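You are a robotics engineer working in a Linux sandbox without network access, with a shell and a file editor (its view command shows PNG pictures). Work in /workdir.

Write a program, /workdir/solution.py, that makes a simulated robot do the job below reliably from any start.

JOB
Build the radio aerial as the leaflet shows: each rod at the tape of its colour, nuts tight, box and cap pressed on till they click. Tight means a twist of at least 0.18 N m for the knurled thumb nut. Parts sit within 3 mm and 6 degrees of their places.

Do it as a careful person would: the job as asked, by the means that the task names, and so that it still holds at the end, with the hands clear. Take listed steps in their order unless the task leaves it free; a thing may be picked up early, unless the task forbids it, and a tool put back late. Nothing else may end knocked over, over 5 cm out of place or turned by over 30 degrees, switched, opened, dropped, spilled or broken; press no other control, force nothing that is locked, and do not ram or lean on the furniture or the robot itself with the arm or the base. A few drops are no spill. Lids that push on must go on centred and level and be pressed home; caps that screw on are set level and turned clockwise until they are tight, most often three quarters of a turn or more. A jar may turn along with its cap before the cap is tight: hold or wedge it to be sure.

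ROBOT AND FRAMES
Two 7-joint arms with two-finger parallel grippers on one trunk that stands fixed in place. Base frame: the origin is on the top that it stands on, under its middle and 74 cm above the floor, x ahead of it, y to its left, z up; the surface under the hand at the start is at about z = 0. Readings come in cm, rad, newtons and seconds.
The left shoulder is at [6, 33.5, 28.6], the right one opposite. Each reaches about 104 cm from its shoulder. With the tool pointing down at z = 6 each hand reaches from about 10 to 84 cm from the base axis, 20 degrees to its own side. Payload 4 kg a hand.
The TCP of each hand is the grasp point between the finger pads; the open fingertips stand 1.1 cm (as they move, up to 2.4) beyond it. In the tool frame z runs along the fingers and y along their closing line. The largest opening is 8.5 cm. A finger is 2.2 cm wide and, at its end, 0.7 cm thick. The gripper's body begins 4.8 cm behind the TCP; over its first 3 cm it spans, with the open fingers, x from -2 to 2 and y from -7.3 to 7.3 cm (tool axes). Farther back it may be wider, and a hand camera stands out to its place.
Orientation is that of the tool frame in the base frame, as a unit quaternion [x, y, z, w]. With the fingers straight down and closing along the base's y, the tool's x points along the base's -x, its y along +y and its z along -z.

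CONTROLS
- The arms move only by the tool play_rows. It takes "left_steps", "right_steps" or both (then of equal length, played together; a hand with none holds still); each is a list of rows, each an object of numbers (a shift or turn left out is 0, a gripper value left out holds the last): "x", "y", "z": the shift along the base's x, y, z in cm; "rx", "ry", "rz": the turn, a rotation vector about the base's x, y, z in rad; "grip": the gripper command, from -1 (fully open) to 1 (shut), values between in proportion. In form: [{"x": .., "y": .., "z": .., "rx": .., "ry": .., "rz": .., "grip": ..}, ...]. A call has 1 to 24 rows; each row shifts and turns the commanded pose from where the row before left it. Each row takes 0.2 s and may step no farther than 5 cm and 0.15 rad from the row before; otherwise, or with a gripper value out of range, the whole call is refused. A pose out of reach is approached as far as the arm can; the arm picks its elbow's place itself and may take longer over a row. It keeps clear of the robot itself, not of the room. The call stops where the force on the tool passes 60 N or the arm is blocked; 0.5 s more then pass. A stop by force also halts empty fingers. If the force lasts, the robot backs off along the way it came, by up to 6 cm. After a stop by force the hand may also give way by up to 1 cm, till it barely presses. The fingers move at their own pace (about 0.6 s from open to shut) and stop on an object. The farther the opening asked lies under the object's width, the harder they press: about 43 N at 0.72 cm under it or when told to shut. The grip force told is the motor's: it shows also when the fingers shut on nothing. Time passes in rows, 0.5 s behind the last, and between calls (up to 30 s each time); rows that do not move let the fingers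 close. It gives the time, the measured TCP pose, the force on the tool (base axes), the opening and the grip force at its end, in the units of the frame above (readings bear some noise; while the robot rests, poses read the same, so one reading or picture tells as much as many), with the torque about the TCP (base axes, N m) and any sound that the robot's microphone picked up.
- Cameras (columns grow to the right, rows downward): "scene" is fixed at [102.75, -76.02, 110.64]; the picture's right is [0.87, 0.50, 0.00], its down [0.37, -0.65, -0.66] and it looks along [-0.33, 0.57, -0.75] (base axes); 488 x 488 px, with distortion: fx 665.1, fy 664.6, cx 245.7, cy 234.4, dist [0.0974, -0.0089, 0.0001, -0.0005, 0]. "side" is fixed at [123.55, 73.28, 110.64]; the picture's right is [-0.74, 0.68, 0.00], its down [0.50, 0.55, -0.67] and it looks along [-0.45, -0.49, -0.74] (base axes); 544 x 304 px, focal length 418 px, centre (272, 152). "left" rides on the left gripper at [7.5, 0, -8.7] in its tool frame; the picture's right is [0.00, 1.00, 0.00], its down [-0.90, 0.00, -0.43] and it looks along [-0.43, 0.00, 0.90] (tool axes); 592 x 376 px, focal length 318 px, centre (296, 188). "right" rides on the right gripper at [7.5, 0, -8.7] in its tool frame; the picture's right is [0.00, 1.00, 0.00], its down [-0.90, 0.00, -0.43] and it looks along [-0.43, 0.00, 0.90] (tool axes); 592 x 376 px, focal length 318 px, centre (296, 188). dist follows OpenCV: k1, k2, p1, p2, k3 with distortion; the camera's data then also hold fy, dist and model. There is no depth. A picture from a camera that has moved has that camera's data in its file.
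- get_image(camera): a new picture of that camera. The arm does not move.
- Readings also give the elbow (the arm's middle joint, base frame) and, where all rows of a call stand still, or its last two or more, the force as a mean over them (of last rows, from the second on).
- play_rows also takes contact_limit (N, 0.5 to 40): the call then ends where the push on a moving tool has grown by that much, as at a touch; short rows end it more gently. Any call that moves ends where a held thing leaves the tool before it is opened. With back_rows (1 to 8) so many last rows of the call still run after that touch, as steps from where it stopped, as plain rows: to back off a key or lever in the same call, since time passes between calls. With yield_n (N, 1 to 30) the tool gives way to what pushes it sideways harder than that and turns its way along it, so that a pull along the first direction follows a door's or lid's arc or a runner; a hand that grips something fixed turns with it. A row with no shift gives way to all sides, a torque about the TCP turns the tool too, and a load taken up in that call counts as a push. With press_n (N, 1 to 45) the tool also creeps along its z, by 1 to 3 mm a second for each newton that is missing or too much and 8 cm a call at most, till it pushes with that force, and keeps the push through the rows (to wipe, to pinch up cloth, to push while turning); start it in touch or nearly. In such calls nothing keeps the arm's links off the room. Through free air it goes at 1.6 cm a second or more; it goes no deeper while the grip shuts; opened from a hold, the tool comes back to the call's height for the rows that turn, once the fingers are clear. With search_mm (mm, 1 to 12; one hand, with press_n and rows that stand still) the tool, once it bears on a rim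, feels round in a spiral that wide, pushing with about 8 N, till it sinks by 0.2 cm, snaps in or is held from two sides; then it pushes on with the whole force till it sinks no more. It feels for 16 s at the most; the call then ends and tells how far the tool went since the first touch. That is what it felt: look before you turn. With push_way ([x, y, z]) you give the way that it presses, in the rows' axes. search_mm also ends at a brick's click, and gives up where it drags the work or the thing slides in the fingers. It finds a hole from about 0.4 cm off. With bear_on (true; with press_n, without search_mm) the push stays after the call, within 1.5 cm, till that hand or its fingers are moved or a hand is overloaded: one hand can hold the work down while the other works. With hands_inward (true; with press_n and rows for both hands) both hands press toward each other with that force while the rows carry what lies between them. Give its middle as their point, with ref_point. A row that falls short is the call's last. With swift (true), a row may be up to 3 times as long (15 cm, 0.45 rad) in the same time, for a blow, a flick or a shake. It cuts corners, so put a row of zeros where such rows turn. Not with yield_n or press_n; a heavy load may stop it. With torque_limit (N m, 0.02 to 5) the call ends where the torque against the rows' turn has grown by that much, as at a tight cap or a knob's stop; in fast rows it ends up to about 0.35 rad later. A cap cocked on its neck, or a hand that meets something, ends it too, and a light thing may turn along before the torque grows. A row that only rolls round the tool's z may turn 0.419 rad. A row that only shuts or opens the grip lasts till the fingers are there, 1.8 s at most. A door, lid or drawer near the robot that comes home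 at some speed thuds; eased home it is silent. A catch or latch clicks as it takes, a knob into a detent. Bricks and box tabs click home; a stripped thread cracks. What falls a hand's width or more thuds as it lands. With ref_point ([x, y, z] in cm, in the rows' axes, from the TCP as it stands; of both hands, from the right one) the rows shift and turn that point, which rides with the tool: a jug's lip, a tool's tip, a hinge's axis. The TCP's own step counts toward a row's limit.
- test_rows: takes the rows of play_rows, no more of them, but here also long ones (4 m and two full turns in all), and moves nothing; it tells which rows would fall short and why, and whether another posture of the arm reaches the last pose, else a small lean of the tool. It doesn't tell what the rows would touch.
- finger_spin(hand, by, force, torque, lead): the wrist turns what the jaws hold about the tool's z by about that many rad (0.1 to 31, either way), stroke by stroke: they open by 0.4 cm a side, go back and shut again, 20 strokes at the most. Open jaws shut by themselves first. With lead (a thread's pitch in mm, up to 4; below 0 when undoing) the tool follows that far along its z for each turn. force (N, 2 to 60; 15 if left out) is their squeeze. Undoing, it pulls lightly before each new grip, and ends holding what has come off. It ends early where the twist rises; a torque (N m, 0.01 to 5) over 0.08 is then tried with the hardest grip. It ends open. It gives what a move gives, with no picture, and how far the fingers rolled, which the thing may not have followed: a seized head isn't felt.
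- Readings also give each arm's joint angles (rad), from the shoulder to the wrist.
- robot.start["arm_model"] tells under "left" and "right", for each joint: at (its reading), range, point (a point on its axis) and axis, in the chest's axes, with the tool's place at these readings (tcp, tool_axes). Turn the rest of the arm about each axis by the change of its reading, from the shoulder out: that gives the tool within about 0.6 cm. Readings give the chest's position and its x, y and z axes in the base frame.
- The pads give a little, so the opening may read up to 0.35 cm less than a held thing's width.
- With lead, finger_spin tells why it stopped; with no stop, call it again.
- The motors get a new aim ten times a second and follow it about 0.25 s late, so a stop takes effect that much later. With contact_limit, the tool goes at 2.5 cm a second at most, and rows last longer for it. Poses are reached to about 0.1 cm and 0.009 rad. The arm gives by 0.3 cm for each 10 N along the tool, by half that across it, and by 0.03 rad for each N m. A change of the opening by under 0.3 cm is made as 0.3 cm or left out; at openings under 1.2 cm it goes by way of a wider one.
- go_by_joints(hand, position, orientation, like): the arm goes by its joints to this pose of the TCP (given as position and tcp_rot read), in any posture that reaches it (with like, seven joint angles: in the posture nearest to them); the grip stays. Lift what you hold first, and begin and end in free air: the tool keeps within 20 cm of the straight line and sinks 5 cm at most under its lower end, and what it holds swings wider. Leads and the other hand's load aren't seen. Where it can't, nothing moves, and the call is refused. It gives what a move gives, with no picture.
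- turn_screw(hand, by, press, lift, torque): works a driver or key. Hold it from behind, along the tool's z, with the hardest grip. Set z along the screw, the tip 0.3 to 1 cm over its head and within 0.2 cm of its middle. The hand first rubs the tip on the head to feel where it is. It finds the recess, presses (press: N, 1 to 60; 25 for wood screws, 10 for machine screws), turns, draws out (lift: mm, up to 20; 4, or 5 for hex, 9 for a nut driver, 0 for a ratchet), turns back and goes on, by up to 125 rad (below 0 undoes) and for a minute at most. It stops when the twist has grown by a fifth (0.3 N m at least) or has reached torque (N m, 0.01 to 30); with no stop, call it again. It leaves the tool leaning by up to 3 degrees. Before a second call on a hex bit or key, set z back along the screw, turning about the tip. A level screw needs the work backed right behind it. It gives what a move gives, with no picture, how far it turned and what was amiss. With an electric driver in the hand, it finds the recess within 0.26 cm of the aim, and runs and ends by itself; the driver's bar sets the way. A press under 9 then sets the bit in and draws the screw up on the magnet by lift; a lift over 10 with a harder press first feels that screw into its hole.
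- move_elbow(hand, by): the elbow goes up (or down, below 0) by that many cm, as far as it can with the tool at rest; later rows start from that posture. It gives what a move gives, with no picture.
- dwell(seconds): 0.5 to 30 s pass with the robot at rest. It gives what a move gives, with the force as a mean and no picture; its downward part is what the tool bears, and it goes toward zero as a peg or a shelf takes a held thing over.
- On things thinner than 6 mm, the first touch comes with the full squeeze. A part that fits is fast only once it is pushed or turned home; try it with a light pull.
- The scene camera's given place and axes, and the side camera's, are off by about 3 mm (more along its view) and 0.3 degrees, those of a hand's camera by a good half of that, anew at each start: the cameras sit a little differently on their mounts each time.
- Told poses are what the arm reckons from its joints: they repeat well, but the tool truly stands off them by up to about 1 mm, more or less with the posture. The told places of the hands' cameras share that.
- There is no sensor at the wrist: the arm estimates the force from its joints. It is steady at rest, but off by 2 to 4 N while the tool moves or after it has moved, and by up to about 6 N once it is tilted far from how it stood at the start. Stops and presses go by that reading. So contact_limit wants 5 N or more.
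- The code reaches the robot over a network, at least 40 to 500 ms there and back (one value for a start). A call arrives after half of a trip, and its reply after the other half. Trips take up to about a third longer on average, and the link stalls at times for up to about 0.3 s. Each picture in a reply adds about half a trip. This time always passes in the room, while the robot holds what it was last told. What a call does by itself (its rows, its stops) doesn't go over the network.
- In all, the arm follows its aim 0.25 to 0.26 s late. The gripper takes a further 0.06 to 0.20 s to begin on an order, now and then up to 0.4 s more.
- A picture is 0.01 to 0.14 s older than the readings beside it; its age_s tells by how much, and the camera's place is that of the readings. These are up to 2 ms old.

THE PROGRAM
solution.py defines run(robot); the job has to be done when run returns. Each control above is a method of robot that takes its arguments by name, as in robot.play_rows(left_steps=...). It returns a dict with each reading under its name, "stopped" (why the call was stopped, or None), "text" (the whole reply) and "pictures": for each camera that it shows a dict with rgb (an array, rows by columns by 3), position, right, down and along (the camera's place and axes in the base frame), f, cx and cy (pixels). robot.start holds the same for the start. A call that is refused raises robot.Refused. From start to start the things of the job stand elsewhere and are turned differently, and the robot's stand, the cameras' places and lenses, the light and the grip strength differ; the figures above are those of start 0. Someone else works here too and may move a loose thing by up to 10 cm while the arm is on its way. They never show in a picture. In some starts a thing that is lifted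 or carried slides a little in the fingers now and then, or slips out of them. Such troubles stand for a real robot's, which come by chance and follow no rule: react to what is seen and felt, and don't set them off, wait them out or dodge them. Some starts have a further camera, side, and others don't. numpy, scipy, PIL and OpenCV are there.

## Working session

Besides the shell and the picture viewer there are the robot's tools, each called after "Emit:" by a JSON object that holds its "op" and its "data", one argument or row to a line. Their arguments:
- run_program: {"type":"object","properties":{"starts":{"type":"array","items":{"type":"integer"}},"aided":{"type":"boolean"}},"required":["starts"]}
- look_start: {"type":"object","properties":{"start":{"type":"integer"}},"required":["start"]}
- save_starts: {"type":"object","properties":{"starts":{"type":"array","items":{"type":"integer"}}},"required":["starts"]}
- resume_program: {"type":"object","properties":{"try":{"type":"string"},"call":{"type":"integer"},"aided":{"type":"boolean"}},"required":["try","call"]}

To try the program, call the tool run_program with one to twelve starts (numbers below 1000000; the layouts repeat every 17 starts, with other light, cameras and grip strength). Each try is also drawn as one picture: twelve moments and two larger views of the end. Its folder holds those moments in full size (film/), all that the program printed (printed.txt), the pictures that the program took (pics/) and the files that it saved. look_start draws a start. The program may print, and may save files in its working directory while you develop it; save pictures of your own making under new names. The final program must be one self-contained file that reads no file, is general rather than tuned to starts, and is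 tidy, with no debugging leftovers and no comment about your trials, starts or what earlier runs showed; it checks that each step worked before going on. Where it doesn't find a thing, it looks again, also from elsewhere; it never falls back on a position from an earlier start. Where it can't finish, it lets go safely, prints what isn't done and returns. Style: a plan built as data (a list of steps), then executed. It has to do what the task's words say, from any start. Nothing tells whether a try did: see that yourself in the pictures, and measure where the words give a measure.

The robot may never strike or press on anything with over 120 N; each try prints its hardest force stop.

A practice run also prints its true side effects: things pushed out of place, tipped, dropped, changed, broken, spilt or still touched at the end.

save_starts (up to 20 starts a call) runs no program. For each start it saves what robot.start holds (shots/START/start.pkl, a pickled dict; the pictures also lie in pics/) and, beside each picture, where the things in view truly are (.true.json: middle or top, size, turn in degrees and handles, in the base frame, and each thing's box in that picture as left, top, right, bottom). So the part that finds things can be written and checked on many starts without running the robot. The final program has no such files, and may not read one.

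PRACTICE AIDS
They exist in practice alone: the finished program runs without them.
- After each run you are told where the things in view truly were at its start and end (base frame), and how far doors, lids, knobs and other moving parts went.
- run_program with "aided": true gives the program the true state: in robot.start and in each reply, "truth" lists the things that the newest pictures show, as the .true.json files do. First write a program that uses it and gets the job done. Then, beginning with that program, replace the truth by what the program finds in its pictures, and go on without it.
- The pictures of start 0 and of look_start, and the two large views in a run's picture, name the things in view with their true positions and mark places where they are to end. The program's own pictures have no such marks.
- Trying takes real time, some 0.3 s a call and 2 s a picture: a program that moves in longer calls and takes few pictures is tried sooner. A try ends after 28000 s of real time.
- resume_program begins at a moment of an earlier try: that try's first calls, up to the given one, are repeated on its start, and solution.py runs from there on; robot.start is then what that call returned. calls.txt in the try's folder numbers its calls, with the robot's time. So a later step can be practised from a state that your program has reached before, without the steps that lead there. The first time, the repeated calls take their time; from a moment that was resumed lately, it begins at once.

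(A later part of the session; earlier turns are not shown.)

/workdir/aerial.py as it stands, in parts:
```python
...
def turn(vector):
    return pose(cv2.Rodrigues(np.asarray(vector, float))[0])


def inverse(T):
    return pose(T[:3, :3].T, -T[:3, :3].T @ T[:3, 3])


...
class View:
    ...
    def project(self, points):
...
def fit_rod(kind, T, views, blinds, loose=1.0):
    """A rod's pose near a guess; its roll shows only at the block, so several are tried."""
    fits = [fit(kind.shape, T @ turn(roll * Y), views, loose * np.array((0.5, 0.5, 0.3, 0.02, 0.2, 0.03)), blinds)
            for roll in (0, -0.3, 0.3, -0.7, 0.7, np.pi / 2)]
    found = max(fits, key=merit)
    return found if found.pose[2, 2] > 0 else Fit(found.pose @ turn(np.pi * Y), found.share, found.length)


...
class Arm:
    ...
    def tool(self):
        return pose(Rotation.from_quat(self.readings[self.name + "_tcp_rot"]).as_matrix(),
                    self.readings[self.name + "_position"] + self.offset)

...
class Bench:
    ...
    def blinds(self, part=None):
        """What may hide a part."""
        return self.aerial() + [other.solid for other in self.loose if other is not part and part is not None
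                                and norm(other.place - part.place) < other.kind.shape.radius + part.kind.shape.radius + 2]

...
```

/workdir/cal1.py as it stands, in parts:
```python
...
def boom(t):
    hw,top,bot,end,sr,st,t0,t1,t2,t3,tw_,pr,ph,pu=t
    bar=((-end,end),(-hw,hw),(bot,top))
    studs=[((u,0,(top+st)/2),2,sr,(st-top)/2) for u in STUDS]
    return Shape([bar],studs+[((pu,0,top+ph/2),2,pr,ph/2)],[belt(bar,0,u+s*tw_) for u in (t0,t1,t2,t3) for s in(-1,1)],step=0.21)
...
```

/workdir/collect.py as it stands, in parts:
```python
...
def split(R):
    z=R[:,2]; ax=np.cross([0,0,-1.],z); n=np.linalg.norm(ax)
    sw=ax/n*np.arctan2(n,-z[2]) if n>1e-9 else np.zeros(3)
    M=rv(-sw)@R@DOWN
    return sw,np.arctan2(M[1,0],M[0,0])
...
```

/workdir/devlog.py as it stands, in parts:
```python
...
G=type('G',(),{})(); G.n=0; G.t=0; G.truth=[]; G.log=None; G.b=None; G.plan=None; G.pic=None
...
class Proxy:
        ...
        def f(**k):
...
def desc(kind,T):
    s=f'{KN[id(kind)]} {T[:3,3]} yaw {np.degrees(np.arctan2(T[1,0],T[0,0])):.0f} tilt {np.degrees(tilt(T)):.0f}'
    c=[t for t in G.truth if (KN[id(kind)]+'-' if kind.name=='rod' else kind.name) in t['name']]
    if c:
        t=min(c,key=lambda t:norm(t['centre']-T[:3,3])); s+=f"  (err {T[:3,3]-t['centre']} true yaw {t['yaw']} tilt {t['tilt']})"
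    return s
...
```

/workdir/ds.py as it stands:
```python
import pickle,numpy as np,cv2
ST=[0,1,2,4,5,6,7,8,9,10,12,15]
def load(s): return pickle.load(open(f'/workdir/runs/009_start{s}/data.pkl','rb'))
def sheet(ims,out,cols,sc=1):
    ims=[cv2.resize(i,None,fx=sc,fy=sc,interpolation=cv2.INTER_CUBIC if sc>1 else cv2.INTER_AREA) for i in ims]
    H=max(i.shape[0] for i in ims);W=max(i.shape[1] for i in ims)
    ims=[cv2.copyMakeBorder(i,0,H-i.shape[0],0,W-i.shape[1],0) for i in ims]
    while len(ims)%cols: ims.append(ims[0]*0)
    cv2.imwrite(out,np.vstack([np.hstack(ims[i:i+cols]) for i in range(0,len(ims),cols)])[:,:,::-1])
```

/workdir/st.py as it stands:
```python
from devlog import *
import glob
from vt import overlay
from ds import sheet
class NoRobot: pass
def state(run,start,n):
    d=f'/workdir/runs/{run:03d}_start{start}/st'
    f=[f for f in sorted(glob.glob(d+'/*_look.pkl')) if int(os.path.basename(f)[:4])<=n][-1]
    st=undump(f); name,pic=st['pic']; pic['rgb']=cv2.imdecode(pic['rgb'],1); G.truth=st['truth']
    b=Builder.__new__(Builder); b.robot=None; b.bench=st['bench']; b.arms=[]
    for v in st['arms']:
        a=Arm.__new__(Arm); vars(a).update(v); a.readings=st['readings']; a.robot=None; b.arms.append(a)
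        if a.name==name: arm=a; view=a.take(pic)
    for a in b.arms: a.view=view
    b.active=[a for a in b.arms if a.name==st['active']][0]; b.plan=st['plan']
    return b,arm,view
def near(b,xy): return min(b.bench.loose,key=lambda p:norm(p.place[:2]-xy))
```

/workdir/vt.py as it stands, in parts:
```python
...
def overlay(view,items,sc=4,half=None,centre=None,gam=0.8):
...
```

```bash
cd /workdir && ./F 13 10 205 254 | grep -v "track True" | head -42; grep -h "grasp moved" runs/013_start*/log.txt | awk '{print}' | python3 -c "
import sys,re,numpy as np
for l in sys.stdin:
    m=re.search(r'moved \[(.*?)\] \[(.*?)\] (\w+) .*tilt (\d+)  \(err \[(.*?)\].*tilt (\d+)',l)
    if not m: continue
    d,r,e=(np.array(m.group(i).split(),float) for i in (1,2,5))
    if abs(e).max()>0.25 or abs(d).max()>0.2 or abs(int(m.group(4))-int(m.group(6)))>3: print(l[:5],m.group(3),d,r,e,m.group(4),m.group(6))
"
```

```text
 205 340.3 . l 1 p [53.41 33.23 14.31] F [1.6, -2.3, -4.3] w 2.96 
 206 341.6 . l 3 p [58.17 33.1 9.83] F [0.1, -0.4, -1.9] w 2.96 
 207 341.6 refit yellow [57.75 33.29 2.12] yaw 90 tilt 5 ( [-0.25 -0.11 -0.48] 90.0 tilt 15) share 0.82
 208 343.0 . l 2 p [57.86 32.74 9.39] F [2.5, -1.5, 0.3] w 2.96 
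 209 346.0 . l 12 cl p [57.91 33.09 4.36] F [0.6, -0.4, 0.9] w 2.96 
 210 347.1 . l 1 p [57.91 33.24 4.4 ] F [0.2, 3.3, 0.3] w 1.44 
 211 348.7 . l 5 p [57.95 33.1 8.89] F [-0.8, -0.1, -2.6] w 1.4 
 211 348.7 > thread_on
 212 353.0 . l 18 p [58. 1. 12.14] F [-0.7, -2.0, -0.1] w 1.4 
 213 353.0 grasp moved [-0.12 0. -0. ] [ 0.01 -0.26 -0.01] yellow [57.74 0.93 9.86] yaw 90 tilt 0 ( [-0.36 -0.07 -0.44] 90.0 tilt 2)
 214 354.1 . l 2 cl p [58.2 1.02 12.05] F [1.4, -0.6, -1.5] w 1.4 
 215 355.3 . l 3 cl p [58.23 0.94 11.52] F [2.0, -1.1, -1.8] w 1.4 
 216 356.3 . l 2 cl p [58.2 1.05 11.27] F [2.2, -0.9, -0.5] w 1.4 
 217 358.4 . l 8 cl p [58.17 0.91 10.55] F [3.8, -0.1, -2.3] w 1.4 
 218 359.7 . l 11 cl p [58.19 0.88 10.43] F [1.9, 0.7, -1.3] w 1.4 STOP stopped in row 4 (left hand): touch; the commanded pose now lies on 
 219 360.9 . l 3 p [58.2 0.92 11.42] F [1.0, 0.5, -3.6] w 1.4 
 220 360.9 grasp moved [-0.01 0. -0. ] [ 0.01 -0.29 -0.01] yellow [57.93 0.83 9.12] yaw 91 tilt 0 ( [-0.37 -0.07 -0.48] 91.0 tilt 2)
 221 362.1 . l 2 cl p [58.16 1. 11.21] F [0.7, -0.8, 0.3] w 1.4 
 222 364.3 . l 8 cl p [58.24 0.92 10.43] F [2.7, -0.4, 0.0] w 1.4 
 223 365.6 . l 10 cl p [58.28 0.93 10.42] F [1.9, -1.1, 0.7] w 1.4 STOP stopped in row 4 (left hand): touch; the commanded pose now lies on 
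 224 366.9 . l 3 p [58.28 0.94 11.42] F [0.7, -1.4, -4.5] w 1.4 
 225 366.9 grasp moved [-0. 0. -0.] [ 0.01 -0.19 -0.01] yellow [58.04 0.86 9.13] yaw 91 tilt 0 ( [-0.36 -0.04 -0.47] 91.0 tilt 2)
 226 368.0 . l 2 cl p [58.29 1. 11.13] F [1.9, -0.9, -2.9] w 1.4 
 227 370.0 . l 7 cl p [58.4 0.99 10.47] F [-0.6, -0.7, -0.4] w 1.4 
 228 371.4 . l 10 cl p [58.41 0.99 10.43] F [1.0, -0.5, -0.8] w 1.4 STOP stopped in row 4 (left hand): touch; the commanded pose now lies on
 229 372.6 . l 3 p [58.36 1.04 11.48] F [1.1, 0.8, -2.8] w 1.4 
 230 372.6 grasp moved [-0. -0. -0.] [ 0.01 -0.11 -0.02] yellow [58.12 0.95 9.17] yaw 91 tilt 0 ( [-0.38 -0.05 -0.53] 91.0 tilt 3)
 231 373.9 . l 3 cl p [58.1 1.05 11.09] F [3.2, 0.7, -1.4] w 1.4 
 232 375.7 . l 6 cl p [58.05 0.92 10.5 ] F [1.7, -0.5, -3.5] w 1.4 
 233 377.0 . l 10 cl p [58.04 0.91 10.42] F [0.7, 0.0, -3.0] w 1.4 STOP stopped in row 4 (left hand): touch; the commanded pose now lies on 
 234 378.2 . l 3 p [58.03 0.92 11.41] F [1.4, 0.7, -2.8] w 1.4 
 235 378.2 grasp moved [-0. 0. -0.] [ 0.01 -0.07 -0.02] yellow [57.78 0.85 9.12] yaw 91 tilt 1 ( [-0.42 -0.05 -0.48] 91.0 tilt 2)
 236 379.4 . l 2 cl p [58.15 0.87 11.06] F [0.4, -0.7, -0.1] w 1.4 
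 237 381.1 . l 6 cl p [58.25 0.87 10.53] F [1.8, -1.1, -0.5] w 1.4 
 238 382.6 . l 11 cl p [58.3 0.87 10.43] F [0.9, -0.3, -0.5] w 1.4 STOP stopped in row 4 (left hand): touch; the commanded pose now lies on
 239 383.7 . l 3 p [58.25 0.86 11.42] F [-0.8, -0.2, -3.2] w 1.4 
 240 383.7 grasp moved [-0. 0. -0.] [ 0. -0.05 -0. ] yellow [58. 0.8 9.12] yaw 91 tilt 0 ( [-0.4 -0.1 -0.48] 91.0 tilt 2)
 241 385.1 . l 2 cl p [58.2 1.13 11.2 ] F [2.0, -0.9, -3.1] w 1.4 
 242 387.3 . l 8 cl p [58.22 1.13 10.46] F [2.5, -0.1, 0.2] w 1.4 
 243 388.6 . l 10 cl p [58.25 1.11 10.44] F [1.8, 0.2, -0.3] w 1.4 STOP stopped in row 4 (left hand): touch; the commanded pose now lies on 
 244 389.7 . l 3 p [58.16 1.11 11.47] F [0.0, -0.4, -2.8] w 1.4 
 245 389.7 grasp moved [-0. -0.01 0. ] [ 0.01 -0.01 -0.02] yellow [57.92 1.08 9.17] yaw 91 tilt 0 ( [-0.38 -0.02 -0.53] 91.0 tilt 2)
  35  saddle [-0.04  0.04 -0.  ] [0.04 0.02 0.1 ] [0.05 0.04 0.04] 0 5
 145  yellow [-0.17 -0.01 -0.  ] [-0.01 -0.25 -0.02] [-0.27 -0.02 -0.42] 0 1
 152  yellow [-0.01 -0.   -0.  ] [-0.01 -0.24  0.  ] [-0.23 -0.01 -0.39] 0 1
 157  yellow [-0.  0. -0.] [-0.01 -0.18  0.01] [-0.27 -0.01 -0.43] 0 2
 162  yellow [-0.  0. -0.] [-0.01 -0.09  0.02] [-0.27 -0.05 -0.43] 0 2
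 167  yellow [ 0. -0. -0.] [-0.01 -0.05  0.01] [-0.32 -0.12 -0.43] 0 2
 172  yellow [ 0. -0. -0.] [-0.   -0.01 -0.01] [-0.26 -0.07 -0.42] 0 2
 177  yellow [-0.    0.01  0.  ] [-0.01 -0.    0.03] [-0.33 -0.1  -0.45] 0 2
 182  yellow [-0. -0.  0.] [-0.   -0.01  0.01] [-0.34 -0.08 -0.43] 0 1
 202  green [ 0.02 -0.01 -0.28] [-0.03  1.13 -0.16] [-0.19 -0.09 -0.25] 1 2
 208  green [ 0.  0. -0.] [-0.    0.04  0.  ] [-0.14 -0.07 -0.28] 0 2
 228  blue [-0.09 -0.01 -0.  ] [-0.02  0.01 -0.07] [-0.25 -0.06 -0.31] 0 3
 235  blue [-0. -0. -0.] [-0.03 -0.04 -0.03] [-0.26 -0.   -0.34] 0 2
 240  blue [-0.  0. -0.] [-0.03 -0.03 -0.02] [-0.25 -0.11 -0.37] 0 2
 245  blue [-0.  0. -0.] [-0.02 -0.05 -0.02] [-0.23 -0.03 -0.32] 0 2
 146  yellow [-0.22 -0.01 -0.  ] [-0.02 -0.12 -0.05] [-0.25  0.13 -0.46] 0 2
 153  yellow [-0.  0. -0.] [-0.01 -0.1  -0.02] [-0.24  0.21 -0.41] 0 2
 158  yellow [-0.  0. -0.] [-0.01 -0.07 -0.01] [-0.22  0.18 -0.43] 0 2
 163  yellow [-0.  0. -0.] [-0.   -0.04 -0.01] [-0.25  0.24 -0.45] 0 2
 168  yellow [-0.  0. -0.] [ 0.   -0.03  0.02] [-0.23  0.13 -0.42] 0 2
 173  yellow [ 0.25 -0.01 -0.34] [0.01 2.51 0.04] [-0.06  0.01 -0.14] 2 2
 216  blue [ 0.12 -0.02 -0.28] [-0.06  0.69  0.05] [ 0.01 -0.02 -0.13] 1 3
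 350  nut [ 0.06 -0.01  0.  ] [-0.01  0.04 -0.  ] [-0.07  0.05  0.07] 0 6
 409  box [-0.07 -0.01 -0.  ] [-0.15  0.84  0.15] [ 0.04 -0.13 -0.39] 1 1
  73  saddle [-0.34 -0.    1.03] [-1.000e-02 -1.542e+01  4.000e-02] [ 0.04  0.03 -1.02] 105 82
 176  red [-0.1  -0.01 -0.  ] [-0.02 -0.12 -0.02] [-0.3  -0.05 -0.38] 0 3
 183  red [-0.01  0.   -0.  ] [ 0.   -0.21 -0.03] [-0.35 -0.06 -0.41] 0 2
 188  red [-0.  0. -0.] [ 0.01 -0.15 -0.05] [-0.3   0.   -0.38] 0 2
 193  red [ 0.  0. -0.] [-0.   -0.11 -0.01] [-0.29 -0.1  -0.35] 0 2
 213  yellow [-0.12  0.   -0.  ] [ 0.01 -0.26 -0.01] [-0.36 -0.07 -0.44] 0 2
 220  yellow [-0.01  0.   -0.  ] [ 0.01 -0.29 -0.01] [-0.37 -0.07 -0.48] 0 2
 225  yellow [-0.  0. -0.] [ 0.01 -0.19 -0.01] [-0.36 -0.04 -0.47] 0 2
 230  yellow [-0. -0. -0.] [ 0.01 -0.11 -0.02] [-0.38 -0.05 -0.53] 0 3
 235  yellow [-0.  0. -0.] [ 0.01 -0.07 -0.02] [-0.42 -0.05 -0.48] 1 2
 240  yellow [-0.  0. -0.] [ 0.   -0.05 -0.  ] [-0.4  -0.1  -0.48] 0 2
 245  yellow [-0.   -0.01  0.  ] [ 0.01 -0.01 -0.02] [-0.38 -0.02 -0.53] 0 2
 250  yellow [ 0.   -0.01  0.  ] [-0.02 -0.02 -0.01] [-0.37 -0.04 -0.53] 0 3
 258  yellow [ 0.04 -0.01 -0.  ] [ 0.01 -0.23 -0.08] [-0.04 -0.4  -0.47] 0 2
 329  blue [-0.08 -0.   -0.  ] [-0.01 -0.06 -0.04] [-0.29 -0.04 -0.38] 0 2
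 336  blue [-0. -0. -0.] [-0.01 -0.02 -0.02] [-0.29 -0.05 -0.41] 0 2
 341  blue [-0.  0. -0.] [-0.02 -0.03  0.  ] [-0.3 -0.1 -0.4] 0 2
 346  blue [-0. -0. -0.] [-0.01 -0.   -0.01] [-0.37 -0.09 -0.42] 0 1
 351  blue [ 0.  0. -0.] [-0.01 -0.01  0.02] [-0.36 -0.11 -0.37] 0 1
 356  blue [-0. -0.  0.] [-0.01 -0.   -0.02] [-0.31 -0.04 -0.37] 0 2
 361  blue [ 0.    0.01 -0.  ] [-0.    0.01  0.04] [-0.38 -0.   -0.38] 0 2
 366  blue [-0. -0.  0.] [-0.   -0.01 -0.01] [-0.29 -0.08 -0.42] 0 2
 264  yellow [ 0.02 -0.01 -0.32] [-0.07  0.62 -0.14] [-0.2  -0.07 -0.31] 1 2
 271  yellow [-0. -0. -0.] [-0.01  0.03 -0.06] [-0.17 -0.07 -0.28] 0 1
 281  yellow [-0.    0.01  0.  ] [-0.01  0.07  0.01] [-0.18 -0.03 -0.27] 0 1
 287  yellow [ 0.01  0.   -0.  ] [ 0.   -0.01 -0.  ] [-0.18 -0.1  -0.31] 0 1
 334  blue [-0.16 -0.   -0.  ] [-0.   -0.19 -0.03] [-0.28 -0.05 -0.54] 0 2
 341  blue [-0.  0. -0.] [-0.   -0.12 -0.01] [-0.34 -0.1  -0.55] 0 2
 346  blue [-0.  0. -0.] [-0.01 -0.06  0.01] [-0.35 -0.11 -0.51] 0 2
 351  blue [ 0.  0. -0.] [-0.01 -0.03 -0.  ] [-0.31 -0.1  -0.52] 0 2
 356  blue [-0.  0. -0.] [ 0.   -0.01 -0.  ] [-0.34 -0.11 -0.49] 0 2
 361  blue [ 0. -0. -0.] [-0.    0.01  0.01] [-0.38 -0.03 -0.47] 0 2
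 366  blue [-0.  0. -0.] [0.01 0.01 0.02] [-0.32 -0.07 -0.51] 0 2
 371  blue [ 0. -0.  0.] [0.   0.03 0.01] [-0.37 -0.1  -0.49] 0 2
```

```bash
cd /workdir && cat > d.py <<'E'
from st import *
ims=[]
K=RODS['yellow']
def rodtrue(b,roll):
    t=[t for t in G.truth if 'yellow' in t['name']][0]; return at(b.bench.boom@turn(roll*Y),t['centre'])
for run,s,n in((13,10,204),(13,10,207),(13,0,141)):
    b,arm,v=state(run,s,n); p=[p for p in b.bench.loose if p.kind is K][0]
    T=rodtrue(b,0.262); f=fit_rod(K,p.pose,[v],b.bench.blinds(p)); print(n,desc(K,p.pose),'|',desc(K,f.pose),f.share,f.length)
    for r in(0.262,-0.262):
        g=fit(K.shape,rodtrue(b,r),[v],(0.3,0.3,0.02,0.02,0.02,0.03),axes=np.eye(4)); print('   ',r,desc(K,g.pose),round(g.share,2),round(g.length))
    c=v.project(T[:3,3]); ims.append(overlay(v,[],sc=4,half=60,centre=c) if 0 else overlay(v,[(K.shape,f.pose,[])],sc=4,half=60,centre=c))
b,arm,v=state(13,10,213); T=v.tool@inverse(arm.grasp); ims.append(overlay(v,[(K.shape,T,[])],sc=3,half=80,centre=v.project(T[:3,3])))
b,arm,v=state(13,10,207); ims.append(v.rgb.astype(np.uint8)[:,56:536])
b,arm,v=state(13,10,213); ims.append(v.rgb.astype(np.uint8)[:,56:536])
sheet(ims,'view/a.png',3)
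E
python3 d.py
```

```text
204 yellow [57.918 33.215  2.259] yaw 90 tilt 11  (err [-0.082 -0.185 -0.341] true yaw 90.0 tilt 15) | yellow [57.898 33.233  2.151] yaw 90 tilt 2  (err [-0.102 -0.167 -0.449] true yaw 90.0 tilt 15) 0.9355164142300915 394.0388995037032
    0.262 yellow [57.923 33.308  2.599] yaw 90 tilt 14  (err [-0.077 -0.092 -0.001] true yaw 90.0 tilt 15) 0.59 413
    -0.262 yellow [57.936 33.337  2.599] yaw 90 tilt 14  (err [-0.064 -0.063 -0.001] true yaw 90.0 tilt 15) 0.8 413
207 yellow [57.898 33.233  2.151] yaw 90 tilt 2  (err [-0.102 -0.167 -0.449] true yaw 90.0 tilt 15) | yellow [57.751 33.291  2.121] yaw 90 tilt 5  (err [-0.249 -0.109 -0.479] true yaw 90.0 tilt 15) 0.8237094406607504 368.92133162992354
    0.262 yellow [57.938 33.36   2.601] yaw 90 tilt 15  (err [-0.062 -0.04   0.001] true yaw 90.0 tilt 15) 0.38 377
    -0.262 yellow [57.964 33.367  2.597] yaw 90 tilt 15  (err [-0.036 -0.033 -0.003] true yaw 90.0 tilt 15) 0.72 380
141 yellow [58.019 33.214  2.617] yaw 89 tilt 2  (err [ 0.019 -0.186  0.017] true yaw 90.0 tilt 15) | yellow [57.833 33.249  2.195] yaw 90 tilt 1  (err [-0.167 -0.151 -0.405] true yaw 90.0 tilt 15) 0.8004733673762671 315.90894611767163
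    0.262 yellow [57.979 33.33   2.599] yaw 90 tilt 15  (err [-0.021 -0.07  -0.001] true yaw 90.0 tilt 15) 0.45 318
    -0.262 yellow [58.025 33.368  2.597] yaw 90 tilt 14  (err [ 0.025 -0.032 -0.003] true yaw 90.0 tilt 15) 0.71 326
```

View /workdir/view/a.png

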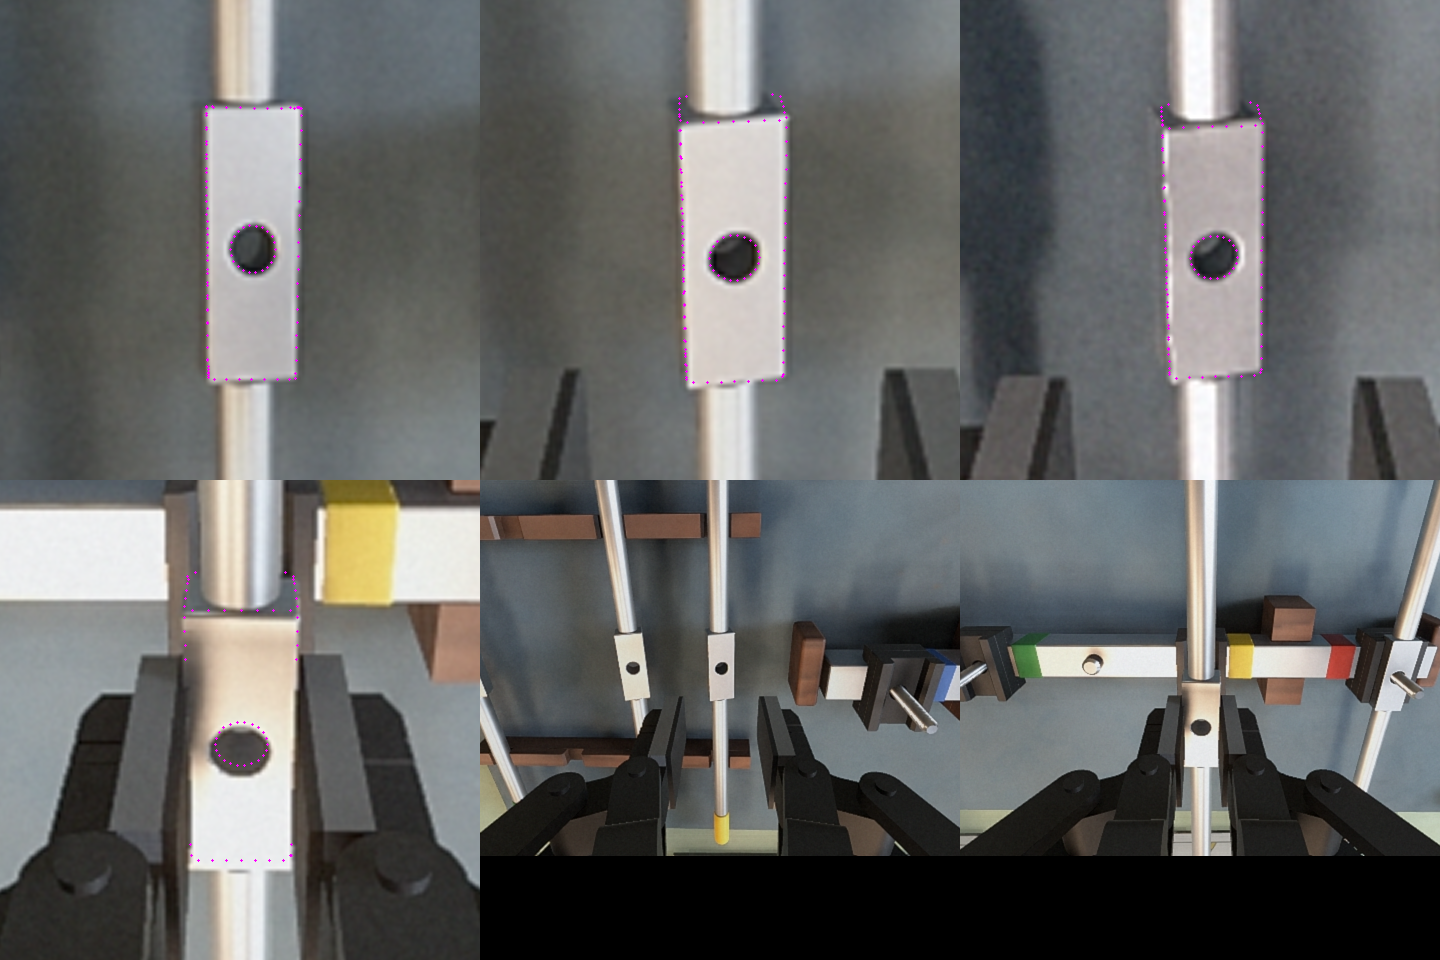

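```bash
cd /workdir && W=230 ./F 13 10 21 29 | grep -v "+ new" | head -14; cat > d.py <<'E'
from st import *
b,arm,v=state(13,10,24); 
p=near(b,(52.9,5.4)); 
for q in b.bench.loose: print(desc(q.kind,q.pose)[:70],round(q.seen_from))
print(b.bench.leaflet[:3,3],np.degrees(np.arctan2(b.bench.leaflet[1,0],b.bench.leaflet[0,0])))
ims=[]
for n in (9,12,15,18,21):
    try: b,arm,v=state(13,3,n); ims.append(v.rgb.astype(np.uint8))
    except Exception as e: print(n,e)
b,arm,v=state(13,3,141); ims.append(v.rgb.astype(np.uint8))
sheet(ims,'view/a.png',3,0.8)
E
python3 d.py; grep "+ new" runs/013_start3/log.txt | cut -c1-70 | awk '{print $1,$5,$6,$7,$8,$9}' | tr '\n' ';'
```

```text
 21 32.5 ~ moved yellow [57.93 33.35 2.77] yaw 91 tilt 31 ( [-0.07 -0.05 0.17] 90.0 tilt 15)
 21 32.5 ~ moved blue [57.86 38.32 2.57] yaw -89 tilt 36 ( [-0.14 0.12 -0.03] 90.0 tilt 15)
 21 32.5 bench ('red', 'yellow', 'green', 'blue') boom [57.91 7.92 -0.01] yaw 90.02 true [58.0, 8.0, 5.3] 90.0 0 leaflet [37.95 16.86 0.09]
 21 32.5 ==== STEP saddle at the red tape cpu 25
 23 48.1 . l 6 p [51.76 -5.24 11.16] F [1.9, -3.0, -0.8] w 8.52 
 24 48.1 TROUBLE no hand can take the saddle @ advance < do < g
 24 48.1 > recover
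 25 62.8 . l 3 p [51.79 -5.24 13. ] F [0.3, 0.2, -5.0] w 8.52 
 27 65.6 . l 10 p [51.01 2.32 11.26] F [2.6, -1.2, -3.1] w 8.52 
 28 65.6 TROUBLE no hand can take the saddle @ advance < do < g
 28 65.6 > recover
 29 80.6 . l 3 p [51.04 2.31 12.99] F [1.4, -1.6, -3.0] w 8.52 
red [57.889 43.005  2.589] yaw -90 tilt 15  (err [-0.111  0.005 -0.011 42
yellow [57.929 33.345  2.767] yaw 91 tilt 31  (err [-0.071 -0.055  0.1 46
green [57.914 47.813  2.68 ] yaw 90 tilt 21  (err [-0.086  0.013  0.08 43
blue [57.861 38.316  2.573] yaw -89 tilt 36  (err [-0.139  0.116 -0.02 49
nut [ 44.544 -21.92    1.599] yaw 0 tilt 0  (err [-0.056 -0.12  -0.001 45
nut [ 58.939 -24.42    1.599] yaw -0 tilt 0  (err [-0.061 -0.12  -0.00 42
nut [ 63.574 -23.218   1.6  ] yaw 0 tilt 0  (err [-0.026 -0.118 -0.    45
saddle [ 53.37  -15.103   1.981] yaw 91 tilt 0  (err [-0.03  -0.103 -0 41
saddle [50.462 11.176  1.979] yaw 132 tilt 0  (err [-0.038 -0.124 -0.0 44
saddle [52.876  5.278  1.98 ] yaw 91 tilt 0  (err [-0.024 -0.122 -0.02 42
saddle [59.435 22.494  2.443] yaw -114 tilt 95  (err [ 8.935 11.194  0 41
saddle [59.697 -0.636  2.247] yaw 0 tilt 9  (err [ 6.797 -6.036  0.247 41
box [ 50.164 -34.588   2.671] yaw 12 tilt 90  (err [-0.036 -0.088 -0.0 44
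cap [ 61.271 -34.388   1.809] yaw -0 tilt 0  (err [-0.029 -0.188 -0.09 50
nut [ 74.954 -27.448   0.903] yaw 3 tilt 18  (err [-0.046 -0.048  0.00 50
saddle [ 76.319 -16.204   1.294] yaw -13 tilt 90  (err [ 0.019 -0.104  47
[37.947 16.862  0.092] 91.62301633926174
21 red [48.07 37.93 2.54] yaw;21 yellow [48.06 28.37 2.66] yaw;21 green [48.05 42.71 2.53] yaw;21 blue [48.06 33.12 2.52] yaw;21 saddle [14.44 49.99 1.29] yaw;21 saddle [15.55 40.97 1.79] yaw;21 saddle [12.73 40.65 1.08] yaw;21 nut [ 44.49 -30.55 1.6;21 nut [ 37.49 -30.53 1.6;21 nut [ 54.51 -19.49 1.6;21 saddle [ 33.78 -25.18 1.98];21 saddle [58.78 0.62 1.98] yaw;21 saddle [ 59.5 -17.79 1.98];21 box [ 43.02 -36.56 3.39];21 cap [ 50.34 -36.47 1.81];21 nut [ 57.17 -30.98 1.6;21 saddle [ 63.82 -36.56 1.98];85 saddle [53.68 1.03 1.98] yaw;141 cap [15.43 46.41 1.24] yaw;141 cap [15.14 39.89 1.22] yaw;141 saddle [11.27 40.07 1.51] yaw;147 saddle [21.09 47.03 1.64] yaw;158 saddle [14.31 40.79 1.08] yaw;168 saddle [58.26 2.54 2.69] yaw;186 saddle [59.4 9.94 2.67] yaw;
```

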